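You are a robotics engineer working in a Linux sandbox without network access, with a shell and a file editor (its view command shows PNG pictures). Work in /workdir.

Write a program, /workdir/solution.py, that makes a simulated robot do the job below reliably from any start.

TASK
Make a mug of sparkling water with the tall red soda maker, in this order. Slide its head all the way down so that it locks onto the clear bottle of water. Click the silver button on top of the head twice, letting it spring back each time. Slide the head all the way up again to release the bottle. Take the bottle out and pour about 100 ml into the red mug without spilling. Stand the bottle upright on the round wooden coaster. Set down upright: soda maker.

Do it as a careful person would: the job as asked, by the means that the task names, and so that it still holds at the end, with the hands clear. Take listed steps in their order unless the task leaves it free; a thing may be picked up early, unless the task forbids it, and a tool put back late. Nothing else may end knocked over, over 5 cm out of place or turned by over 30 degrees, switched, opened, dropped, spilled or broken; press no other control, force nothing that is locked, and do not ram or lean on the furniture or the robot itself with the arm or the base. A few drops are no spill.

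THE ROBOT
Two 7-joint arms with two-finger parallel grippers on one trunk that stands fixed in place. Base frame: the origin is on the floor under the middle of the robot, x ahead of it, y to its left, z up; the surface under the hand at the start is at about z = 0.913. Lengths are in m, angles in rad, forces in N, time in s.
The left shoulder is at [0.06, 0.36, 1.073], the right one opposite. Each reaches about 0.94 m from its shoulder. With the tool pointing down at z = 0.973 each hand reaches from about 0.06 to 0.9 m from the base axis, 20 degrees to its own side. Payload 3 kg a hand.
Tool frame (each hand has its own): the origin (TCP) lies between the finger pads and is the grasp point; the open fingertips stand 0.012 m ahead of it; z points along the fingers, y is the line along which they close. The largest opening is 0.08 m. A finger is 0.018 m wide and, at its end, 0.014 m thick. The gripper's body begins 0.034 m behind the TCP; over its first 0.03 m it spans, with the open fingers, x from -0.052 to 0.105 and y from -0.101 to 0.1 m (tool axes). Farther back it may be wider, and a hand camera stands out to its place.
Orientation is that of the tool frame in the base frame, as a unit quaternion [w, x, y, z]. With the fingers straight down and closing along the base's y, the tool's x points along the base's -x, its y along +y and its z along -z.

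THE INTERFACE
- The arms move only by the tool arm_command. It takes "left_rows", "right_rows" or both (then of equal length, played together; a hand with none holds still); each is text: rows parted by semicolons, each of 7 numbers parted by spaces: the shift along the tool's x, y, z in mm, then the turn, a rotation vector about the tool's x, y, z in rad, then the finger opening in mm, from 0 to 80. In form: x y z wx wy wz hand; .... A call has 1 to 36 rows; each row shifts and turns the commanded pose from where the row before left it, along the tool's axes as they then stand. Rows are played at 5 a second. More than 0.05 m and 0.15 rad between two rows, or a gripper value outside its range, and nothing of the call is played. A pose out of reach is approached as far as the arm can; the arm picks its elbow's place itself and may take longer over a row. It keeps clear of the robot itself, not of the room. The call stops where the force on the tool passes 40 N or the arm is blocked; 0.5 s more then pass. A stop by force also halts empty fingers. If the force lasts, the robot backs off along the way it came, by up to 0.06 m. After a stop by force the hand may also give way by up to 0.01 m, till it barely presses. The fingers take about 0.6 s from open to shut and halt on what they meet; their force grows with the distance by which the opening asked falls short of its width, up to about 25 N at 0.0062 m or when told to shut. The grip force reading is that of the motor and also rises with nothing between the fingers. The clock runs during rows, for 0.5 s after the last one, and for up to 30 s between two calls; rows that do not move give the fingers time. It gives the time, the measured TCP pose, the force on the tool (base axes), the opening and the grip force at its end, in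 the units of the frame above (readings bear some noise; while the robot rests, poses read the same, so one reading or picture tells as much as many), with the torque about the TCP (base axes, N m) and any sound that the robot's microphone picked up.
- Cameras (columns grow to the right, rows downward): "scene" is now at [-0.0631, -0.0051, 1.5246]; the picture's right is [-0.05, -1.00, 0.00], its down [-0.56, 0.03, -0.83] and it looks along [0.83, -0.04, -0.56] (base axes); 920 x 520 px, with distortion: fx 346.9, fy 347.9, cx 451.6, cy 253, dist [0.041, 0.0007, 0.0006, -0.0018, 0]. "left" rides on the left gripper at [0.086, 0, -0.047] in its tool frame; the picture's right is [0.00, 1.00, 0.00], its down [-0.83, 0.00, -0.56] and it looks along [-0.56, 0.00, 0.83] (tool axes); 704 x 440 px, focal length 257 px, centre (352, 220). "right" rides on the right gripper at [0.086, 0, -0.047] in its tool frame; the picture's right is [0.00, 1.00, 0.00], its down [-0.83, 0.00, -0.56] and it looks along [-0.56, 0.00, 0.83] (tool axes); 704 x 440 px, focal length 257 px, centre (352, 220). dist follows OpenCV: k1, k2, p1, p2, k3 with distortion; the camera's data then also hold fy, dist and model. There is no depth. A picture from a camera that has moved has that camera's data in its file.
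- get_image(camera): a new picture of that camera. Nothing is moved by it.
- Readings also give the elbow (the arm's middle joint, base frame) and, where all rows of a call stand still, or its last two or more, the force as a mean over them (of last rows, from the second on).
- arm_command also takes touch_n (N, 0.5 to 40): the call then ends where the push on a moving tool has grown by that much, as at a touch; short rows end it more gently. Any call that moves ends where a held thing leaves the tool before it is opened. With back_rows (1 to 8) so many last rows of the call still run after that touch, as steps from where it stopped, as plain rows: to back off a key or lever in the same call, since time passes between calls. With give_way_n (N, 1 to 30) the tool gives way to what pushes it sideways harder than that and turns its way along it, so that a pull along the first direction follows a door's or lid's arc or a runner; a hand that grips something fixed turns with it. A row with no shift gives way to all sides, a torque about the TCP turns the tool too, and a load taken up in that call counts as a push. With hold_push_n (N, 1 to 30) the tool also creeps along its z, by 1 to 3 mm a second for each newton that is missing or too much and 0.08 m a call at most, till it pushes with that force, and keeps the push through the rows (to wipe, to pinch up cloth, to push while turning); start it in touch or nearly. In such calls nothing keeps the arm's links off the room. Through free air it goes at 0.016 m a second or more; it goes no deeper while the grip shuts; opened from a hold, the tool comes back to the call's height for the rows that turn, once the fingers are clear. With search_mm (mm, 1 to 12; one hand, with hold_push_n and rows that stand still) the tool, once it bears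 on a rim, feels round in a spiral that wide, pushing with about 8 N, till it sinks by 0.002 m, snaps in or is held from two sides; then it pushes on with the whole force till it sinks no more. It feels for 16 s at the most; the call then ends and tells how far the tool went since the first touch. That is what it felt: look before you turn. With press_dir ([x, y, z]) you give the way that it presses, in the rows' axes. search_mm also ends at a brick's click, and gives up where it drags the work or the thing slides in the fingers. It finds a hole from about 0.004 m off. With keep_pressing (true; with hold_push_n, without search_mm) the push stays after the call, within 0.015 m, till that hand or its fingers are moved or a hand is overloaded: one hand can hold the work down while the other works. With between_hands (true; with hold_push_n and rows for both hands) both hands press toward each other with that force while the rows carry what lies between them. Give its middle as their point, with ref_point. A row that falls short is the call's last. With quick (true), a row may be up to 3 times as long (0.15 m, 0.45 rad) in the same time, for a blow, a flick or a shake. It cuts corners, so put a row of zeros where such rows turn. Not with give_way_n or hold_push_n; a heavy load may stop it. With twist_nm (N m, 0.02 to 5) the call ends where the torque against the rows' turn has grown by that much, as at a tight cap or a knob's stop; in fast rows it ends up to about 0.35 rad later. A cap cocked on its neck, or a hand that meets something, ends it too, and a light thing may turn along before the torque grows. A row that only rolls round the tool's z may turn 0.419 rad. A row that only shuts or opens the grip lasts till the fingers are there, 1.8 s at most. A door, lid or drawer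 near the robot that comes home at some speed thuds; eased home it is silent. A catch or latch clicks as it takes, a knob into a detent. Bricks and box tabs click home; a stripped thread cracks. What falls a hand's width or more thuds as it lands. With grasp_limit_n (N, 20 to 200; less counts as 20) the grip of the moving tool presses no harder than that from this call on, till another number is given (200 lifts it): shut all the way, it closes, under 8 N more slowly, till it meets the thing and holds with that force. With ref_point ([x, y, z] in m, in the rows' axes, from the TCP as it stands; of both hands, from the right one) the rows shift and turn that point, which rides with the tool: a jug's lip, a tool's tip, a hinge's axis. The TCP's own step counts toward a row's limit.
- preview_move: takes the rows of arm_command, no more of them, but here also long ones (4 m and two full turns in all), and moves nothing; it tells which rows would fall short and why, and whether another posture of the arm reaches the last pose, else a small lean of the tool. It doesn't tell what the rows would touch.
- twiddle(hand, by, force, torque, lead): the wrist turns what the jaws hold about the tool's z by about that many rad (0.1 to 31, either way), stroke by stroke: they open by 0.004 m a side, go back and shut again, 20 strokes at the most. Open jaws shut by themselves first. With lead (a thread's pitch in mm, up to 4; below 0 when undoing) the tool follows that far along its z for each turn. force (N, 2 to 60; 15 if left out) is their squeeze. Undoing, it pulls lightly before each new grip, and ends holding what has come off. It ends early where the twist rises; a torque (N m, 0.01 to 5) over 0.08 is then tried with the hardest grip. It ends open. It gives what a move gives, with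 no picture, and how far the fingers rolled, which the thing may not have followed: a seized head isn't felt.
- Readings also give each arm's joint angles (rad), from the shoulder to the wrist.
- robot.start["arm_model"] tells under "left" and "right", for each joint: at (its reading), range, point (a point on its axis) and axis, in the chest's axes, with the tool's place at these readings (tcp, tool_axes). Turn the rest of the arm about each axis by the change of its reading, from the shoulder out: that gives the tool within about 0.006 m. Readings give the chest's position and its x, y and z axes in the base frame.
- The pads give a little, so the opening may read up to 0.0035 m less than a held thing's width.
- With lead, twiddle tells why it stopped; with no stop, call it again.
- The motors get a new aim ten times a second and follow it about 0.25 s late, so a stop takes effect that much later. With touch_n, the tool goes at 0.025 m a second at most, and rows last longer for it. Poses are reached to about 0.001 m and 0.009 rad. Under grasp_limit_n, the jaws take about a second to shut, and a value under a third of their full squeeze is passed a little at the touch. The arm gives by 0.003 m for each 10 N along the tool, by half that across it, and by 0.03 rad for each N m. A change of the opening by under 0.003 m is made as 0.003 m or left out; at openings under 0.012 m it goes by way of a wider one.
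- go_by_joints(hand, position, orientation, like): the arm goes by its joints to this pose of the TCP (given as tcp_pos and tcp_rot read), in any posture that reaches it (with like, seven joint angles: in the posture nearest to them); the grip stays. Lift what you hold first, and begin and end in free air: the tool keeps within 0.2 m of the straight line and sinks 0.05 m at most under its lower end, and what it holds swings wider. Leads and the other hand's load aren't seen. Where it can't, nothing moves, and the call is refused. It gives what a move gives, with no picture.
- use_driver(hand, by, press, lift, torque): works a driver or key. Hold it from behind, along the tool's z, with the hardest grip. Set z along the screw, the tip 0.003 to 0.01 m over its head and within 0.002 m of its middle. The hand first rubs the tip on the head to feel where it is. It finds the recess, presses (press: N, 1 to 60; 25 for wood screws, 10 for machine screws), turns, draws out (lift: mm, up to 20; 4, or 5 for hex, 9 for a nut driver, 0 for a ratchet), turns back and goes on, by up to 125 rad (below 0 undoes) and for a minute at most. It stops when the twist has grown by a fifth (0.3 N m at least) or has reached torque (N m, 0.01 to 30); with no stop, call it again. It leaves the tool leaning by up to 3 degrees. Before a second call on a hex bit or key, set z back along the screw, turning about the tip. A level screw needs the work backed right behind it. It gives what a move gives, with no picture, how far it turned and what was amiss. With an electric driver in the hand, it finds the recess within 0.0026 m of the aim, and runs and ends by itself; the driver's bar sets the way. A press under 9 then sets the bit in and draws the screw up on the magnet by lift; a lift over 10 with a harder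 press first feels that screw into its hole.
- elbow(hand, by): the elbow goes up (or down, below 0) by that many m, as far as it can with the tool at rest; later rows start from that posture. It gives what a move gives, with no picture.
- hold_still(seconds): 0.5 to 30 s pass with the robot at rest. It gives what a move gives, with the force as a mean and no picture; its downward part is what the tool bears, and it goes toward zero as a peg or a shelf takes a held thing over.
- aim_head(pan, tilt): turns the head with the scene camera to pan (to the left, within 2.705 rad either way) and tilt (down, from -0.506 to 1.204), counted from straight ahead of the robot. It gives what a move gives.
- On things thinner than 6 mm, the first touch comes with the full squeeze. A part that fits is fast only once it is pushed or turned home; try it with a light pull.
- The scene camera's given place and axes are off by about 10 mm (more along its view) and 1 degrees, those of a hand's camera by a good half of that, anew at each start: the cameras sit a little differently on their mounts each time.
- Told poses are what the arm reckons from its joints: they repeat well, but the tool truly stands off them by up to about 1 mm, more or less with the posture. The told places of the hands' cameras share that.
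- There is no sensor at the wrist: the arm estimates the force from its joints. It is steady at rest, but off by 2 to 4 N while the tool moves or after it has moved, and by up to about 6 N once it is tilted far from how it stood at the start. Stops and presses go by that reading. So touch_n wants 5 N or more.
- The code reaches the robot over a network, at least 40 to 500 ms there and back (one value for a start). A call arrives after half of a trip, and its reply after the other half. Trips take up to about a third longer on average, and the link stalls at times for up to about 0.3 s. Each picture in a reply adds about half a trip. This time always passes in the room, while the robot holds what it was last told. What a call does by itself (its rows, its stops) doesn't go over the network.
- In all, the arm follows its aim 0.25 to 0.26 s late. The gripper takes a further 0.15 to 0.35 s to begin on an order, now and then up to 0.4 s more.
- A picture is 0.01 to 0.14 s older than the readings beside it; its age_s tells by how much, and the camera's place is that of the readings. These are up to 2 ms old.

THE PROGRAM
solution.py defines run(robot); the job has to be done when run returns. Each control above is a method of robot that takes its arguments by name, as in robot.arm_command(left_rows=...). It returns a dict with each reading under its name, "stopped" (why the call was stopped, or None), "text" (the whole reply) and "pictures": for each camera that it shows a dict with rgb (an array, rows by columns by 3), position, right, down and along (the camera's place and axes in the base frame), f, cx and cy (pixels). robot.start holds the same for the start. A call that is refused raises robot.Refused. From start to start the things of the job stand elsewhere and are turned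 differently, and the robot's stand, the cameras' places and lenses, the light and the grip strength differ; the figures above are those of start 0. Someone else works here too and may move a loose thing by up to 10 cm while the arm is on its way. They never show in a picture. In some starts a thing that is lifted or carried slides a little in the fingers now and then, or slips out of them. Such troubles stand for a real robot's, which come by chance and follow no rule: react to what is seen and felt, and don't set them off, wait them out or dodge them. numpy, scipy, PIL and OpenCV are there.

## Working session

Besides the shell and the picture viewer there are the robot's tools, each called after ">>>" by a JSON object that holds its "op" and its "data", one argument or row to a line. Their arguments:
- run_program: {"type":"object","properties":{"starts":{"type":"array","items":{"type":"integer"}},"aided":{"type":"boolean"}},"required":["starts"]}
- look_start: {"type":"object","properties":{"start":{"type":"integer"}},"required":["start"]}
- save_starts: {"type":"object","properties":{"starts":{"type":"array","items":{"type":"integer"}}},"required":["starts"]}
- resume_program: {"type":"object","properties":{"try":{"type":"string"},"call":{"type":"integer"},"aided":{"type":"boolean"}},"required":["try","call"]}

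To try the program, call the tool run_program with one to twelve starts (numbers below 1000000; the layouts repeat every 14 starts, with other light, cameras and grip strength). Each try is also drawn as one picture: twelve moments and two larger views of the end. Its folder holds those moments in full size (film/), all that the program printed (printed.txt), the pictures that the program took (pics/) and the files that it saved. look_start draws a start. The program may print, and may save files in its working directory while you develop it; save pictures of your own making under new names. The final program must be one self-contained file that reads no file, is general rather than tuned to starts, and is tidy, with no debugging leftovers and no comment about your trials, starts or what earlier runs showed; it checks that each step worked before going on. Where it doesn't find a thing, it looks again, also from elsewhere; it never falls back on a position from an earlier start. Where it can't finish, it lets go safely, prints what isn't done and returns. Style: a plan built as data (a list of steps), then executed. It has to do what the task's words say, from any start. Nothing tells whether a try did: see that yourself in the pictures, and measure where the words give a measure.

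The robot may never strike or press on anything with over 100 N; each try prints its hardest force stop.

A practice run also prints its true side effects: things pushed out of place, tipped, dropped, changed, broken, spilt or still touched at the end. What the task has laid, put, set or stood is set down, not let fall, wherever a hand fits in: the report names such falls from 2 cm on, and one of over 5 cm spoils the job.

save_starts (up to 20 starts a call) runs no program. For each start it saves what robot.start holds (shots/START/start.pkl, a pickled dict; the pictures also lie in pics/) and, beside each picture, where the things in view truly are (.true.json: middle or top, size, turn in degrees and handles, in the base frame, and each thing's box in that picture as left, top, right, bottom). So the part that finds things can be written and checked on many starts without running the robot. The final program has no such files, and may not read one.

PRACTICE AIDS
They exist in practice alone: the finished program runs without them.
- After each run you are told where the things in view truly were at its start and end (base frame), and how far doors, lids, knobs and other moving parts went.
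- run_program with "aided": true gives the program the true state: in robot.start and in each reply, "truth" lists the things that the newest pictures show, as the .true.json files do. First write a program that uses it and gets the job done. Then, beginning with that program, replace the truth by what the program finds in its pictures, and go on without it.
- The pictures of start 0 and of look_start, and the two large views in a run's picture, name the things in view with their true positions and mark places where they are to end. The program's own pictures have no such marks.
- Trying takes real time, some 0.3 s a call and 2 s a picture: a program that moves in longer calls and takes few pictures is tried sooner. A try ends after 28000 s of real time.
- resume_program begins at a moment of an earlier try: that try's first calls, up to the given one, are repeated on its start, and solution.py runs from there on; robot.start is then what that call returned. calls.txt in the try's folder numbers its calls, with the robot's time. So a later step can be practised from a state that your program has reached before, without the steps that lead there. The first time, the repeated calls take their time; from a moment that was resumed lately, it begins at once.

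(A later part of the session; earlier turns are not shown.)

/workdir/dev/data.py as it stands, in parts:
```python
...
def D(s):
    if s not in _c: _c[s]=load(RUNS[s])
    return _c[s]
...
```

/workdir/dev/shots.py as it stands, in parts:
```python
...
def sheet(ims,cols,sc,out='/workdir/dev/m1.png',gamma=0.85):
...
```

```bash
cd /workdir; ls; ls dev; ls runs; cat runs/018_start16/solution.py
```

```text
dev
pics
runs
shots
solution.py
start0
__pycache__
crop.py
data.py
geo.py
kin.py
lib.py
m0.png
m1.png
m2.png
m3.png
mont.py
par.json
pp.sh
reach.py
shots.py
summ.py
v.png
v2.png
z.png
z.py
002_start2
003_start2
004_start2
005_start7
006_start7
007_start7
008_start7
009_start0
009_start1
009_start10
009_start11
009_start12
009_start2
009_start3
009_start4
009_start5
009_start6
009_start8
009_start9
010_start1
011_start1
012_start1
013_start1
014_start1
015_start14
015_start15
015_start16
015_start17
015_start18
015_start19
016_start15
017_start15
018_start16
018_start17
018_start18
018_start19
018_start20
018_start21
018_start22
018_start23
018_start24
018_start25
018_start26
018_start27
import sys,json,pickle; sys.path.insert(0,'/workdir/dev')
from lib import *
from reach import heading
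up=np.array([0,0,1.]); X=np.array([1.,0,0])
def run(robot):
    try: go(robot)
    except Exception as e:
        import traceback; print(traceback.format_exc()[-400:])
def go(robot):
    b=Bot(robot); h='left'; b.show=lambda *a:None
    shots={}; seen={}
    def get(n):
        l=[t for t in b.last['truth'] if t['name']==n and (n!='mug' or t['centre'][0]<.52)]
        if l: seen[n]=l[0]
        return seen.get(n)
    def xy(n): return np.array(get(n)['centre'])*[1,1,0]
    def pic(name,cam='left'):
        r=robot.get_image(camera=cam); b.last={**b.last,**r}; r=b.last; p=dict(r['pictures'][cam]); p['rgb']=cv2.imencode('.png',p['rgb'])[1]
        for n in ['mug','coaster','soda maker bottle','soda maker button']: get(n)
        shots[name]=dict(pic=p,pose=b.pose(h),gap=r['left_finger_gap'],t=r['t'],truth=dict(seen),q=r['left_joint angles'])
        pickle.dump(shots,open('shots.pkl','wb'))
    def note(tag):
        l=b.last; p,R=b.pose(h); t=get('soda maker bottle')
        extra=[x[:60] for x in l['text'].split('\n') if not x.startswith(('t:','left_','right_','chest','head pan','left joints','right joints'))]
        print(tag,l['t'],round(p[2],4),np.round(R.T@(np.array(t['centre'])-p)*1000).astype(int).tolist(),l[h+'_finger_gap'],extra,file=log,flush=True)
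    log=open('log.txt','w')
    def mv(tag,*a,**k):
        b.move(h,*a,**k); note(tag)
    for n in ['mug','coaster','soda maker bottle']: get(n)
    pr=b.pose('right')[0]
    b.move('right',[pr[0]*.5+.15,pr[1]*.5-.25,1.47],step=0.04); b.move('right',[0.25,-0.62,1.42],step=0.04)
    pl=b.pose(h)[0]; b.move(h,[0.45,0.36,1.42],step=0.04)
    mv('neutral',np.array([0.50,0.36,1.38]),tool(45,10))
    robot.aim_head(pan=0,tilt=0.65); pic('scene','scene'); pic('neutral')
    c=xy('soda maker bottle'); bear=np.degrees(np.arctan2(c[1]-.36,c[0]-.06)); g=-18 if -18-bear>=15 else 18
    R=tool(g,0); f=R[:,2]
    mv('v1',c-.22*X+up*1.37,R,step=0.04); pic('v1')
    mv('v2',c-.11*X+up*1.345,tool(g,20),gap=0); pic('v2')
    mv('over',c-.072*X+up*1.30,R)
    mv('down',c-.072*X+up*1.19,step=0.01,touch_n=12)
    G=b.pose(h)[0][2]-0.058
    mv('off',c-.072*X+up*1.25); mv('v3',c-.11*X+up*1.275,tool(g,22)); pic('v3')
    mv('btn',c-.005*f+up*1.25,tool(g,22)); mv('btn',c-.005*f+up*1.238,step=0.005)
    for k in range(2):
        mv('click',c-.005*f+up*1.221,step=0.0015,touch_n=8); mv('rel',c-.005*f+up*1.238,step=0.005)
    mv('a',c-.005*f+up*1.25); mv('a',c-.12*X+up*1.25,R); mv('a',c-.12*X+up*1.16); mv('a',c-.072*X+up*1.16,step=0.015)
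    mv('lift',c-.072*X+up*1.262,step=0.01,touch_n=16)
    mv('a',c-.072*X+up*1.235,step=0.01); mv('a',c-.125*X+up*1.235)
    mv('v4',c-.125*X+up*1.335,tool(g,20)); pic('v4')
    mv('a',c-.14*X+up*1.2,R,gap=80); mv('a',c-.11*f+up*G); pic('g110')
    mv('a',c-.04*f+up*G); pic('g40'); mv('a',c-.015*f+up*G,step=0.01); pic('g15')
    mv('a',c-.004*f+up*G,step=0.006); b.grip(h,0); note('grip'); pic('held')
    mv('a',c-.004*f+up*(G+.005),step=0.003); mv('out',c-.14*X+up*(G+.005),step=0.015); 
    mv('high',c-.14*X+up*1.315,step=0.025); pic('high'); pic('scene3','scene')
    m=xy('mug'); y=heading(m,0.38,35); R0=tool(y,0); f=R0[:,2]; r=R0[:,1]
    def pose(t,fwd,back,z,al):
        T=rod(f,np.radians(t)); R=T@rod(up,np.radians(-al))@R0
        return m+fwd*f-back*r+z*up-T@(0.013*up+0.025*r)-0.004*R[:,2],R
    mv('carry',*pose(0,-.05,.08,1.328,0),step=0.03); pic('carry')
    mv('t60',*pose(60,-.075,.03,1.22,12),step=0.02,rstep=0.08); pic('t60')
    mv('t72',*pose(72,-.035,.016,1.13,12),step=0.02,rstep=0.06); pic('t72')
    for t in [75,78,80,81.5,83,84.5,86,87]:
        mv('p',*pose(t,-.010,.016,1.07,12),step=0.01,rstep=0.03); pic('p%g'%t)
        if t>80: b.last=robot.hold_still(seconds=0.6); pic('q%g'%t)
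    mv('stop',*pose(75,-.010,.016,1.07,12),rstep=0.1); b.last=robot.hold_still(seconds=1.5); pic('stop')
    mv('t60',*pose(50,-.005,.04,1.2,12),step=0.02,rstep=0.08)
    mv('t0',*pose(0,-.005,.10,1.27,0),step=0.02,rstep=0.08); pic('after')
    k=xy('coaster'); R=tool(heading(k,0.38),0); f=R[:,2]
    mv('k1',k+up*1.25,tool(heading(k,0.38),0),step=0.03); pic('k1')
    mv('k2',k-0.09*f+up*1.16); pic('k2'); k=xy('coaster')
    mv('a',k-.004*f+up*1.145); mv('set',k-.004*f+up*1.11,step=0.002,touch_n=6)
    b.grip(h,80); pic('open'); z=b.pose(h)[0][2]; mv('b',k-0.04*f+up*z); pic('b40'); mv('b',k-.10*f+up*z); pic('b100'); pic('scene6','scene')
```

```bash
cd /workdir; cat dev/lib.py dev/kin.py dev/reach.py dev/geo.py dev/shots.py dev/data.py
```

```text
import numpy as np, pickle, cv2, sys
from scipy.spatial.transform import Rotation as Rot
sys.path.insert(0,'/workdir/dev')
from kin import Arm, tool, rod
np.set_printoptions(precision=4,suppress=True,linewidth=200)
def q2R(q): return Rot.from_quat([q[1],q[2],q[3],q[0]]).as_matrix()
def R2q(R):
    q=Rot.from_matrix(R).as_quat(); return [float(q[3]),float(q[0]),float(q[1]),float(q[2])]
class Bot:
    def __init__(s,robot):
        s.r=robot; s.last=robot.start; s.n=0
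        s.gap={h:80 for h in('left','right')}; s.cmd={h:s.pose(h) for h in s.gap}
    def pose(s,h): return np.array(s.last[h+'_tcp_pos']),q2R(s.last[h+'_tcp_rot'])
    def show(s,h,tag=''):
        l=s.last
        print(tag,'t',l['t'],h,l[h+'_tcp_pos'],l[h+'_tcp_rot'],'F',l[h+'_force'],'T',l[h+'_ft_torque'],'gap',l[h+'_finger_gap'],l[h+'_gripper_force'],'q',l[h+'_joint angles'],'stop',l['stopped'], [x for x in l['text'].split('\n') if not x.startswith(('t:','left_','right_','chest','head pan','left joints','right joints'))])
    def rows(s,h,p,R,step,rstep,gap,start=None):
        p0,R0=start or s.cmd[h]
        w=Rot.from_matrix(R0.T@R).as_rotvec()
        n=max(1,int(np.ceil(max(np.linalg.norm(p-p0)/step,np.linalg.norm(w)/rstep))))
        out=[]
        for i in range(n):
            Ri=R0@Rot.from_rotvec(w*i/n).as_matrix()
            out.append(np.r_[Ri.T@(p-p0)/n*1000,w/n,gap])
        return out
    def play(s,h,rows,**kw):
        for i in range(0,len(rows),36):
            s.last=s.r.arm_command(**{h+'_rows':'; '.join(' '.join('%.4f'%v for v in r) for r in rows[i:i+36])},**kw)
            if s.last['stopped']: break
        return s.last
    def move(s,h,p,R=None,step=0.03,rstep=0.12,gap=None,tag='move',**kw):
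        if gap is not None: s.gap[h]=gap
        if R is None: R=s.cmd[h][1]
        s.play(h,s.rows(h,np.array(p,float),R,step,rstep,s.gap[h]),**kw); s.cmd[h]=s.pose(h) if s.last['stopped'] else (np.array(p,float),R); s.show(h,tag); return s.last
    def grip(s,h,gap,n=1,**kw):
        s.gap[h]=gap; s.play(h,[np.r_[np.zeros(6),gap]]*n,**kw); s.show(h,'grip')
    def joints(s,h,p,R,like=None):
        kw={} if like is None else {'like':[float(x) for x in like]}
        s.last=s.r.go_by_joints(hand=h,position=[float(x) for x in p],orientation=R2q(R),**kw); s.cmd[h]=(np.array(p,float),R); s.show(h,'joints')
    def pic(s,cam,name):
        p=s.r.get_image(camera=cam)['pictures'][cam]
        pickle.dump(p,open(name+'.pkl','wb')); cv2.imwrite(name+'.png',p['rgb'][:,:,::-1]); return p
def look(cam_pos,target,roll=0):
    "tool pose that puts the hand camera at cam_pos looking at target, picture upright"
    a=np.array(target,float)-cam_pos; a/=np.linalg.norm(a)
    r=np.cross(a,[0,0,1]); r/=np.linalg.norm(r); d=np.cross(a,r)
    C=np.c_[r,d,a]@rod([0,0,1],np.radians(roll))
    Ct=np.array([[0,1,0],[-0.8263,0,-0.5633],[-0.5633,0,0.8263]]).T
    R=C@Ct.T
    return np.array(cam_pos)-R@[0.086,0,-0.047],R
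def best(side,p,R,n=25,near=None):
    a=Arm(side); rng=np.random.default_rng(0); out=[]
    for k in range(n):
        q=a.ik(p,R,rng.uniform(a.rng[:,0],a.rng[:,1])*[.4,.5,.4,1,1,1,1])
        if q is not None and abs(q[0])<1.7 and abs(q[2])<1.7: out.append(q)
    out.sort(key=lambda q:-min(a.margin(q),0.4)-a.fk(q)[2][3][2])
    return out[0] if out else None

def tr(b,cam='scene',pre=('soda','mug','coaster')):
    r=b.r.get_image(camera=cam)
    for t in r.get('truth',[]):
        if t['name'].startswith(pre): print('   ',{k:v for k,v in t.items() if k not in('box','moves','axis','shut_open')})
import numpy as np, pickle
from scipy.spatial.transform import Rotation as Rot
from scipy.optimize import least_squares
S=pickle.load(open('/workdir/shots/0/start.pkl','rb'))
def rod(a,t):
    K=np.array([[0,-a[2],a[1]],[a[2],0,-a[0]],[-a[1],a[0],0]])
    return np.eye(3)+np.sin(t)*K+(1-np.cos(t))*K@K
class Arm:
    def __init__(s,side,st=S):
        m=st['arm_model'][side]; c=np.array(st['chest position'])
        s.at=np.array(m['at']); s.rng=np.array(m['range']); s.pt=np.array(m['point'])+c
        s.ax=np.array(m['axis']); s.ax/=np.linalg.norm(s.ax,axis=1)[:,None]; s.tcp=np.array(m['tcp'])+c; s.R=np.array(m['tool_axes']).T
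    def fk(s,q):
        R=np.eye(3); t=np.zeros(3); P=[];A=[]
        for i in range(7):
            P.append(R@s.pt[i]+t); A.append(R@s.ax[i])
            Q=rod(s.ax[i],q[i]-s.at[i]); t=t+R@(s.pt[i]-Q@s.pt[i]); R=R@Q
        return R@s.tcp+t,R@s.R,np.array(P),np.array(A)
    def ik(s,p,R,q0,n=60,m=0.05):
        q=np.array(q0,float)
        for k in range(n):
            pp,RR,P,A=s.fk(q)
            e=np.r_[p-pp,0.3*Rot.from_matrix(R@RR.T).as_rotvec()]
            if np.linalg.norm(e)<2e-4: return q
            J=np.vstack([np.cross(A,pp-P).T,0.3*A.T])
            free=np.ones(7,bool)
            for _ in range(3):
                Jf=J*free
                dq=Jf.T@np.linalg.solve(Jf@Jf.T+4e-4*np.eye(6),e)
                bad=((q+dq<s.rng[:,0]+m)|(q+dq>s.rng[:,1]-m))&free
                if not bad.any():break
                free&=~bad
            dq*=min(1,0.4/np.abs(dq).max()) if np.abs(dq).max()>0 else 1
            q=np.clip(q+dq,s.rng[:,0]+m,s.rng[:,1]-m)
        return None
    def margin(s,q): return np.minimum(q-s.rng[:,0],s.rng[:,1]-q).min()
def tool(yaw,pitch,roll=0):
    "pitch: below horizontal; roll 0: camera on top"
    y,p=np.radians([yaw,pitch])
    z=np.array([np.cos(y)*np.cos(p),np.sin(y)*np.cos(p),-np.sin(p)])
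    x=np.array([np.cos(y)*np.sin(p),np.sin(y)*np.sin(p),np.cos(p)])
    return np.c_[x,np.cross(z,x),z]@rod([0,0,1],np.radians(roll))
if __name__=='__main__':
    np.set_printoptions(precision=2,suppress=True,linewidth=200)
    rng=np.random.default_rng(0)
    for side in ['left','right']:
        a=Arm(side)
        print(side, a.fk(np.zeros(7))[2], a.fk(np.zeros(7))[3],a.fk(np.zeros(7))[:2])
    for side in ['left','right']:
      a=Arm(side)
      for p,o in [((.78,-.17,1.12),(0,0,0)),((.78,-.17,1.12),(0,0,180)),((.83,-.02,1.12),(0,0,0)),((.83,.08,1.12),(0,0,0)),((.78,.23,1.12),(0,0,0))]:
        sols=[]
        for k in range(30):
            q=a.ik(np.array(p),tool(*o),rng.uniform(a.rng[:,0],a.rng[:,1]))
            if q is not None: sols.append(q)
        sols.sort(key=lambda q:-a.margin(q))
        print(side,p,o,len(sols))
        for q in sols[:4]: print('    ',q,round(a.margin(q),2),a.fk(q)[2][3])
import sys; sys.path.insert(0,'/workdir/dev')
from lib import *
import json
def layout(i):
    th=[]
    for c in ['scene','left','right']: th+=json.load(open(f'/workdir/shots/{i}/pics/000_{c}.true.json'))['things']
    g=lambda n:[np.array(t['centre'][:2]) for t in th if t['name']==n]
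    return g('soda maker bottle')[0],min(g('mug'),key=lambda p:p[0]),g('coaster')[0]
SH=np.array([0.06,0.36])
def heading(p,W=0.34,least=27):
    d=p[:2]-SH; D=np.linalg.norm(d)
    g=np.degrees(np.arccos(np.clip((D*D+0.207**2-W*W)/(2*D*0.207),-1,1)))
    return np.degrees(np.arctan2(d[1],d[0]))+max(g,least)
A=Arm('left')
def follow(q,poses):
    worst=(9,0); lowel=9; p0,R0=A.fk(q)[:2]
    for p,R in poses:
        w=Rot.from_matrix(R0.T@R).as_rotvec(); n=int(max(np.linalg.norm(p-p0)/0.03,np.linalg.norm(w)/0.1))+1
        for k in range(1,n+1):
            q=A.ik(p0+(p-p0)*k/n,R0@Rot.from_rotvec(w*k/n).as_matrix(),q,m=0.0)
            if q is None: return None,None
            m=np.minimum(q-A.rng[:,0],A.rng[:,1]-q); worst=min(worst,(round(float(m.min()),2),int(m.argmin())+1))
        p0,R0=p,R
    return q,worst
def pour(m,yaw,tilt,back,z,al):
    R0=tool(yaw,0); f=R0[:,2]; r=R0[:,1]; T=rod(f,np.radians(tilt))
    return np.r_[m,z]-r*back-T@R0@[0.012,0.023,0],T@rod([0,0,1],np.radians(-al))@R0
if __name__=='__main__':
  np.set_printoptions(precision=2)
  for i in range(14):
    c,m,k=layout(i); P=lambda dx,z:np.r_[c+[dx,0],z]
    g=max(0,heading(c,least=22))
    q=A.ik(P(-0.2,1.33),tool(g,0),[0.34,-0.2,0.29,2.0,-1.9,0.66,-1.1])
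    print(i,c,m,k,'yaws',round(g),round(heading(m)),round(heading(k)))
    for name,poses in [('head',[(P(-.072,1.3),tool(g,0)),(P(-.072,1.2),tool(g,0)),(P(-.072,1.26),tool(g,0)),(P(0,1.23),tool(g,30)),(P(-.11,1.24),tool(g,0)),(P(-.11,1.16),tool(g,0))]),
        ('grasp',[(P(0,1.142),tool(g,0))]),('out',[(P(-.13,1.147),tool(g,0)),(P(-.15,1.24),tool(g,0))]),
        ('pour',[pour(m,heading(m),0,.12,1.25,0),pour(m,heading(m),45,.05,1.18,8),pour(m,heading(m),88,.005,1.045,15)]),
        ('place',[pour(m,heading(m),45,.05,1.18,8),pour(m,heading(m),0,.12,1.25,0),(np.r_[k,1.24],tool(heading(k),0)),(np.r_[k,1.128],tool(heading(k),0))]),
        ('back',[(np.r_[k,1.128]-tool(heading(k),0)[:,2]*.06,tool(heading(k),0))])]:
        q,w=follow(q,poses)
        if q is None: print('   ',name,'FAIL'); break
        if w[0]<0.35 or i in(3,8): print('   ',name,w,q,'wrist',A.fk(q)[2][4])
import numpy as np,cv2,pickle,json
def load(path):
    if path.endswith('.pkl'): return pickle.load(open(path,'rb'))
    p=json.load(open(path.replace('.png','.json')))
    p={k:(np.array(v) if isinstance(v,list) else v) for k,v in p.items()}
    p['rgb']=cv2.imread(path)[:,:,::-1].copy(); return p
def proj(p,X):
    d=np.asarray(X,float)-p['position']; z=d@p['along']; x=d@p['right']/z; y=d@p['down']/z
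    if 'dist' in p:
        k1,k2,p1,p2,k3=p['dist']; r2=x*x+y*y; k=1+k1*r2+k2*r2**2+k3*r2**3
        x,y=x*k+2*p1*x*y+p2*(r2+2*x*x), y*k+p1*(r2+2*y*y)+2*p2*x*y
    return np.stack([p['f']*x+p['cx'],p.get('fy',p['f'])*y+p['cy']],-1)
def axial(p,c,z0,z1,w,res,gain=1.0,grid=True):
    "silhouette view: column = distance of the ray from the axis, row = height at closest approach"
    c=np.array(c[:2]); d=c-p['position'][:2]; D=np.linalg.norm(d); e=d/D; n=np.array([e[1],-e[0]])
    r=np.arange(-w,w,res); z=np.arange(z1,z0,-res)
    s=r/D; co=np.sqrt(1-s*s)
    xy=p['position'][:2]+(D*co)[:,None]*(co[:,None]*e+s[:,None]*n)
    X=np.concatenate([np.broadcast_to(xy,(len(z),len(r),2)),np.broadcast_to(z[:,None,None],(len(z),len(r),1))],-1)
    uv=(proj(p,X)-0.5).astype(np.float32)
    im=cv2.remap(p['rgb'][:,:,::-1].copy(),uv[...,0],uv[...,1],cv2.INTER_CUBIC)
    im=(255*np.clip(im/255*gain,0,1)**0.7).astype(np.uint8)
    if grid:
        for zz in np.arange(np.ceil(z0*100),z1*100):
            y=int((z1-zz/100)/res); cv2.line(im,(0,y),(8,y),(0,255,255),1); cv2.putText(im,'%d'%(zz*10),(10,y+4),0,0.35,(0,255,255))
            for rr in np.arange(-int(w*100),w*100):
                cv2.circle(im,(int((rr/100+w)/res),y),0,(0,255,0) if rr else (255,255,0),2 if rr==0 else 1)
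    return im
import pickle,cv2,numpy as np,glob,sys
def load(run):
    S=pickle.load(open(glob.glob(f'/workdir/runs/{run}*/shots.pkl')[0],'rb'))
    for s in S.values(): s['pic']['rgb']=cv2.imdecode(s['pic']['rgb'],1)
    return S
def sheet(ims,cols,sc,out='/workdir/dev/m1.png',gamma=0.85):
    o=[]
    H=max(i.shape[0] for n,i in ims); W=max(i.shape[1] for n,i in ims)
    for n,i in ims:
        if i.ndim==2: i=np.dstack([i]*3)
        i=(255*(np.clip(i[:,:,::-1],0,255)/255)**gamma).astype(np.uint8)
        i=cv2.copyMakeBorder(i,0,H-i.shape[0],0,W-i.shape[1],cv2.BORDER_CONSTANT)
        i=cv2.resize(i,None,fx=sc,fy=sc,interpolation=cv2.INTER_CUBIC if sc>1 else cv2.INTER_AREA); cv2.putText(i,str(n),(3,12),0,0.45,(0,255,255)); o.append(i)
    while len(o)%cols: o.append(o[0]*0)
    cv2.imwrite(out,np.vstack([np.hstack(o[i:i+cols]) for i in range(0,len(o),cols)]))
if __name__=='__main__':
    S=load(sys.argv[1]); sheet([(n,S[n]['pic']['rgb']) for n in sys.argv[4:]],int(sys.argv[2]),float(sys.argv[3]))
import sys; sys.path.insert(0,'/workdir/dev')
from shots import *
import os
np.set_printoptions(precision=4,suppress=True,linewidth=200)
RUNS={15:'017_start15',**{s:f'018_start{s}' for s in range(16,28)}}
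_c={}
def D(s):
    if s not in _c: _c[s]=load(RUNS[s])
    return _c[s]
def T(sh,n): return np.array(sh['truth'][{'c':'soda maker button','b':'soda maker bottle','m':'mug','k':'coaster'}[n]]['centre'])
```

```bash
cd /workdir; python dev/shots.py 018_start16 3 0.8 v1 v2 v3 v4 g110 g40 g15 held high carry t60 t72; cat runs/018_start16/log.txt | head -70
```

```text
neutral 11.9 1.3799 [-336, 432, 24] 0.0801 []
v1 17.5 1.3702 [-328, 68, 209] 0.0801 []
v2 20.2 1.3439 [-248, 34, 200] 0.0 []
over 22.1 1.3004 [-257, 21, 69] 0.0 []
down 27.4 1.1997 [-157, 21, 68] 0.0 ['stopped in row 12 (left hand): the force on the tool changed']
off 28.6 1.2492 [-206, 22, 68] 0.0 []
v3 30.4 1.2751 [-175, 34, 185] 0.0 []
btn 32.3 1.2496 [-189, 0, 83] 0.0 []
btn 33.8 1.2371 [-178, 1, 78] 0.0 []
click 36.9 1.2279 [-169, 0, 74] 0.0 ['heard: click', 'stopped in row 12 (left hand): the force on the tool changed']
rel 38.2 1.237 [-177, 0, 79] 0.0 []
click 41.2 1.2278 [-169, 0, 75] 0.0 ['heard: click', 'stopped in row 11 (left hand): the force on the tool changed']
rel 42.6 1.238 [-178, 1, 79] 0.0 []
a 43.6 1.2494 [-189, 0, 84] 0.0 []
a 45.1 1.2494 [-206, 37, 114] 0.0 []
a 46.7 1.1593 [-116, 38, 114] 0.0 []
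a 48.3 1.1595 [-117, 23, 69] 0.0 []
lift 53.4 1.2548 [-212, 24, 69] 0.0 ['stopped in row 11 (left hand): the force on the tool changed']
a 54.5 1.236 [-193, 24, 68] 0.0 []
a 55.9 1.2356 [-192, 41, 119] 0.0 []
v4 57.5 1.3348 [-234, 39, 211] 0.0 []
a 59.8 1.2008 [-158, 44, 133] 0.0798 []
a 61.2 1.1422 [-99, 1, 109] 0.0798 []
a 63.2 1.1425 [-100, 1, 39] 0.0798 []
a 65.0 1.1422 [-99, 1, 14] 0.0798 []
a 66.7 1.1428 [-100, 1, 4] 0.0798 []
grip 68.8 1.1429 [-100, 0, 4] 0.0493 []
a 70.4 1.1458 [-100, 0, 4] 0.0493 []
out 73.3 1.1469 [-100, 0, 4] 0.0493 []
high 75.6 1.3151 [-99, 1, 4] 0.0493 []
carry 80.1 1.313 [-99, 0, 4] 0.0493 []
t60 84.3 1.2347 [-99, 1, 4] 0.0493 []
t72 86.5 1.1491 [-99, 1, 5] 0.0493 []
p 89.1 1.0904 [-99, 1, 4] 0.0493 []
p 90.8 1.0909 [-98, 0, 4] 0.0493 []
p 92.4 1.092 [-99, 0, 5] 0.0493 []
p 93.8 1.0922 [-99, 0, 4] 0.0493 []
p 97.1 1.0923 [-99, 1, 4] 0.0493 []
p 100.4 1.0929 [-100, 0, 4] 0.0493 []
p 103.7 1.0936 [-99, 0, 4] 0.0493 []
p 106.9 1.0934 [-99, 1, 4] 0.0493 []
stop 110.6 1.0903 [-99, 0, 5] 0.0493 []
t60 115.6 1.2104 [-100, 0, 4] 0.0493 []
t0 118.9 1.2561 [-99, 0, 4] 0.0493 []
k1 123.5 1.2508 [-99, 0, 4] 0.0493 []
k2 125.6 1.1601 [-99, 0, 4] 0.0493 []
a 127.4 1.1455 [-100, 0, 4] 0.0493 []
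set 130.5 1.1283 [-99, 0, 4] 0.0493 ['stopped in row 11 (left hand): the force on the tool changed']
b 133.5 1.1285 [-100, 2, 41] 0.0801 []
b 135.1 1.1283 [-99, 2, 101] 0.0801 []
```

View /workdir/dev/m1.png

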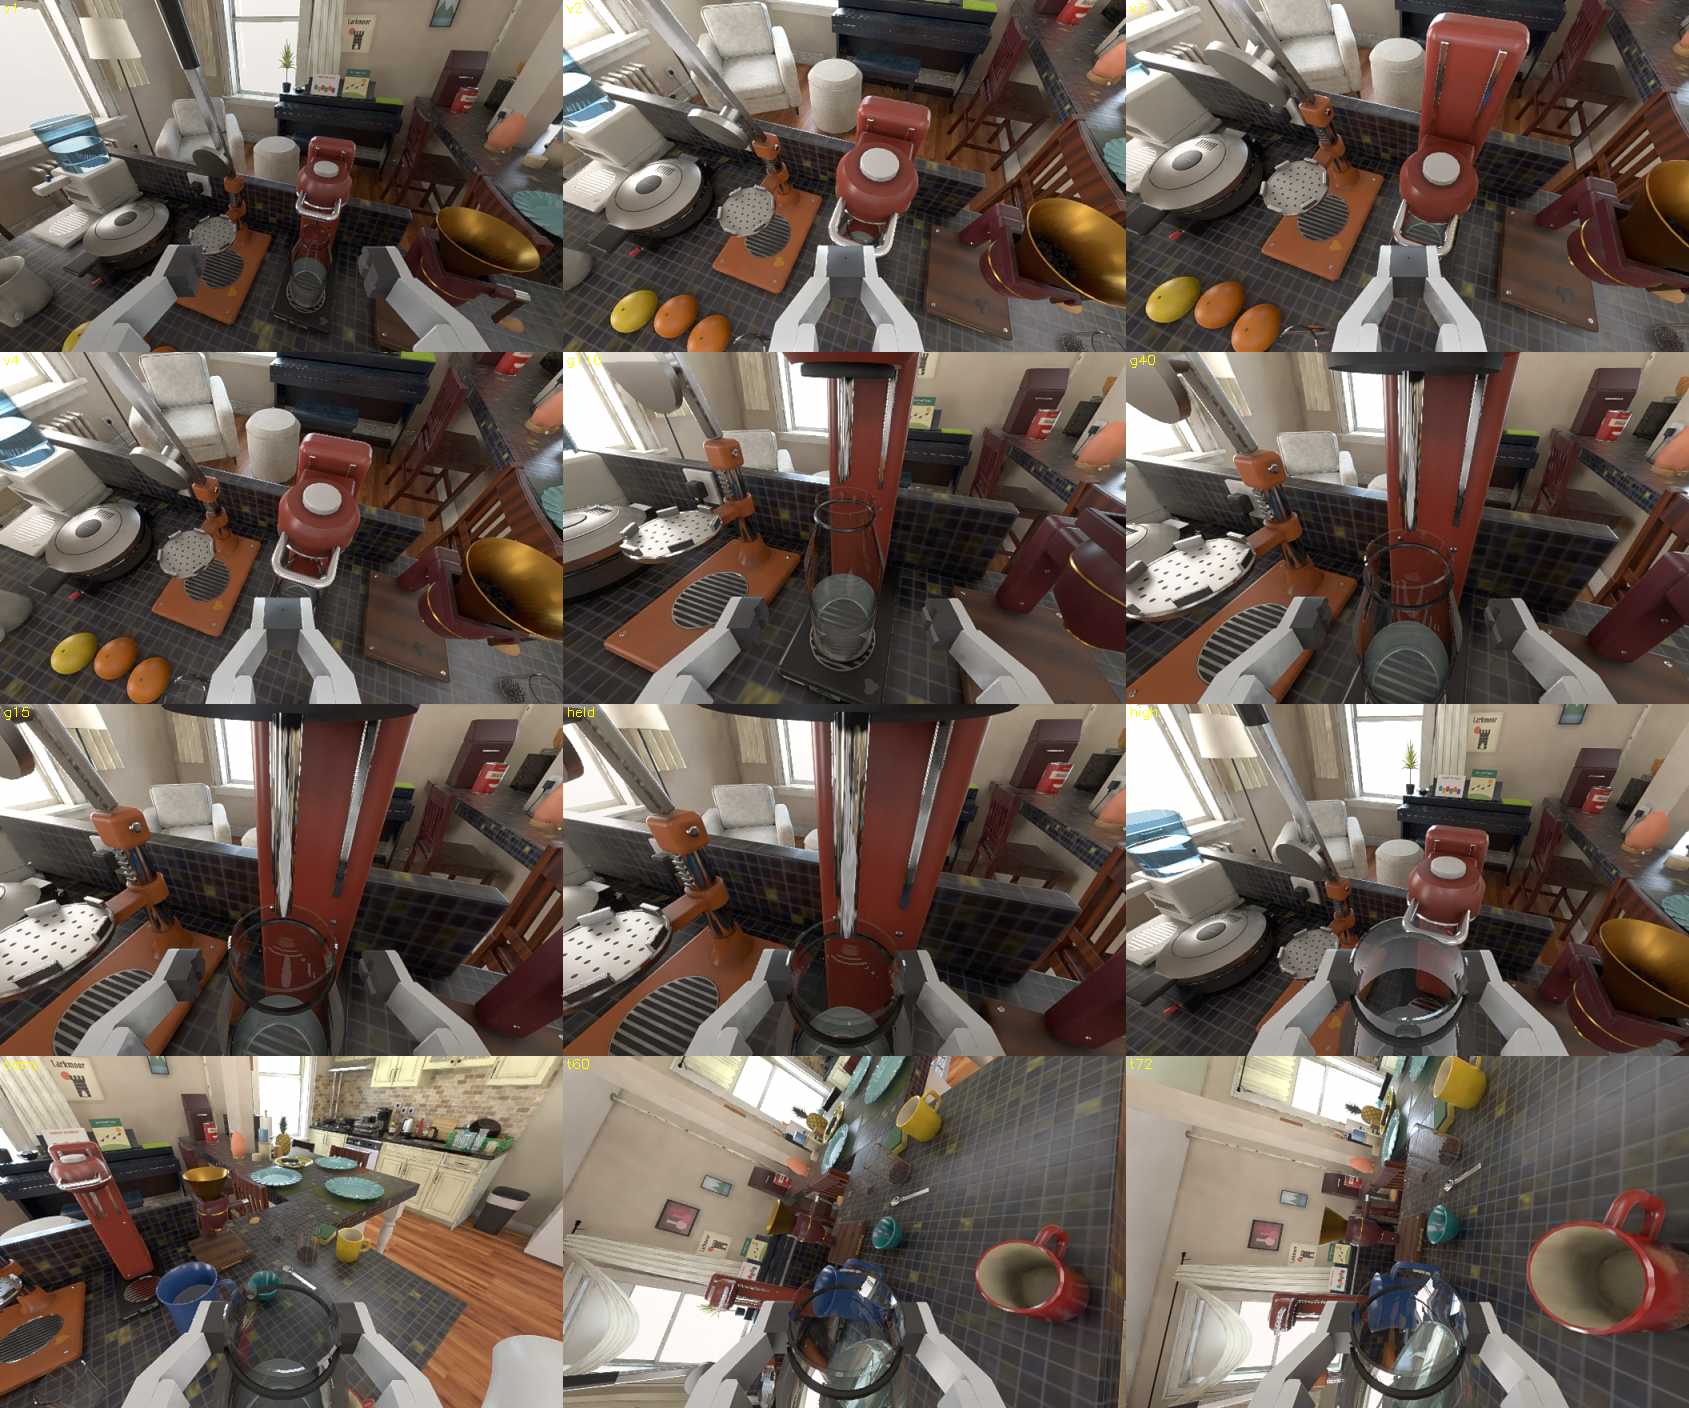

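```bash
cd /workdir; python dev/shots.py 018_start16 3 0.8 p75 q81.5 q83 q84.5 q87 stop k1 k2 open b40 b100 neutral
```

```text
(no output)
```

View /workdir/dev/m1.png

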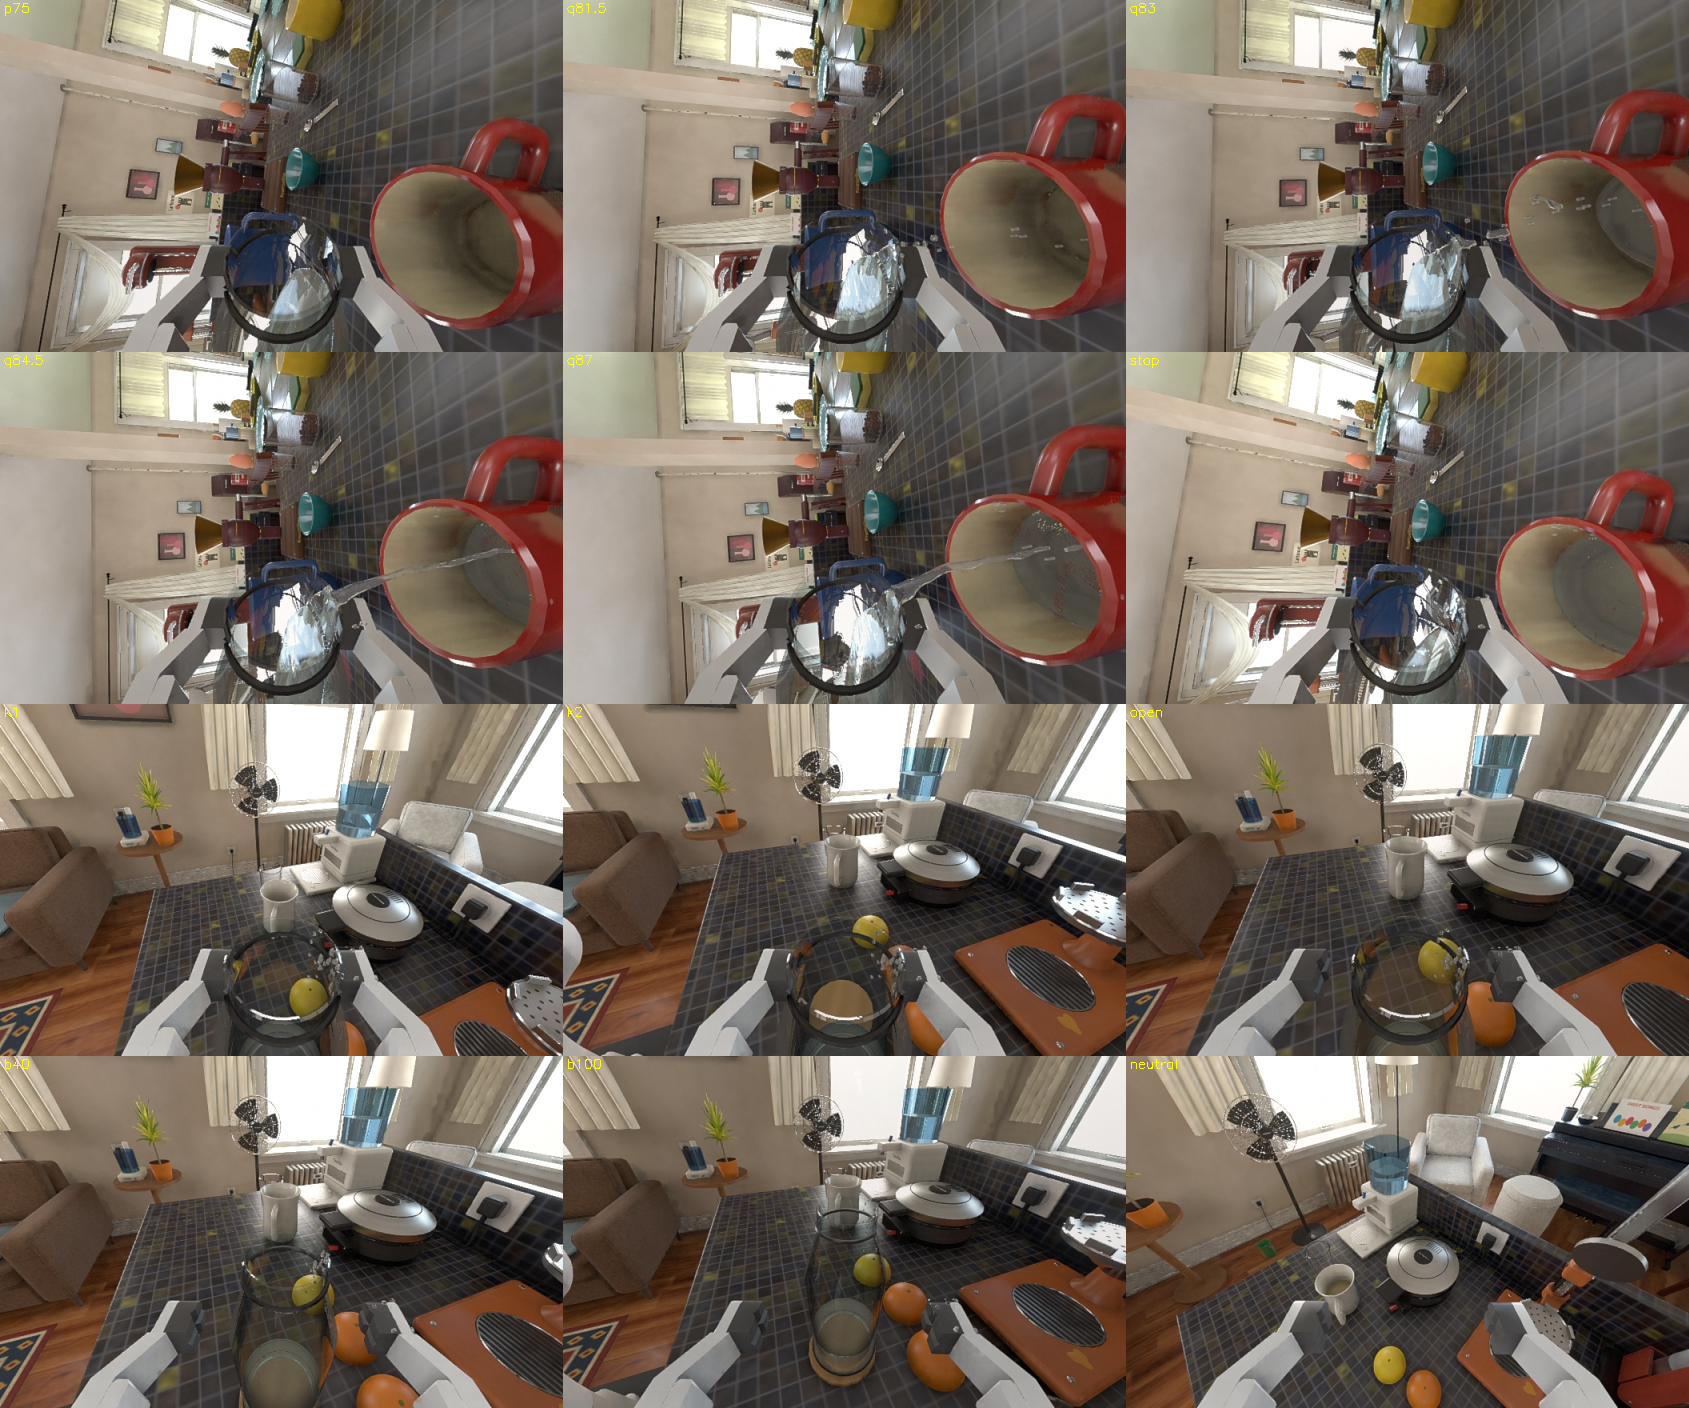

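```bash
cd /workdir; python -c "
import sys; sys.path.insert(0,'dev')
from data import *
sheet([(s,D(s)['scene']['pic']['rgb'][60:520,140:800]) for s in range(16,28)],3,0.85)
"
```

```text
(no output)
```

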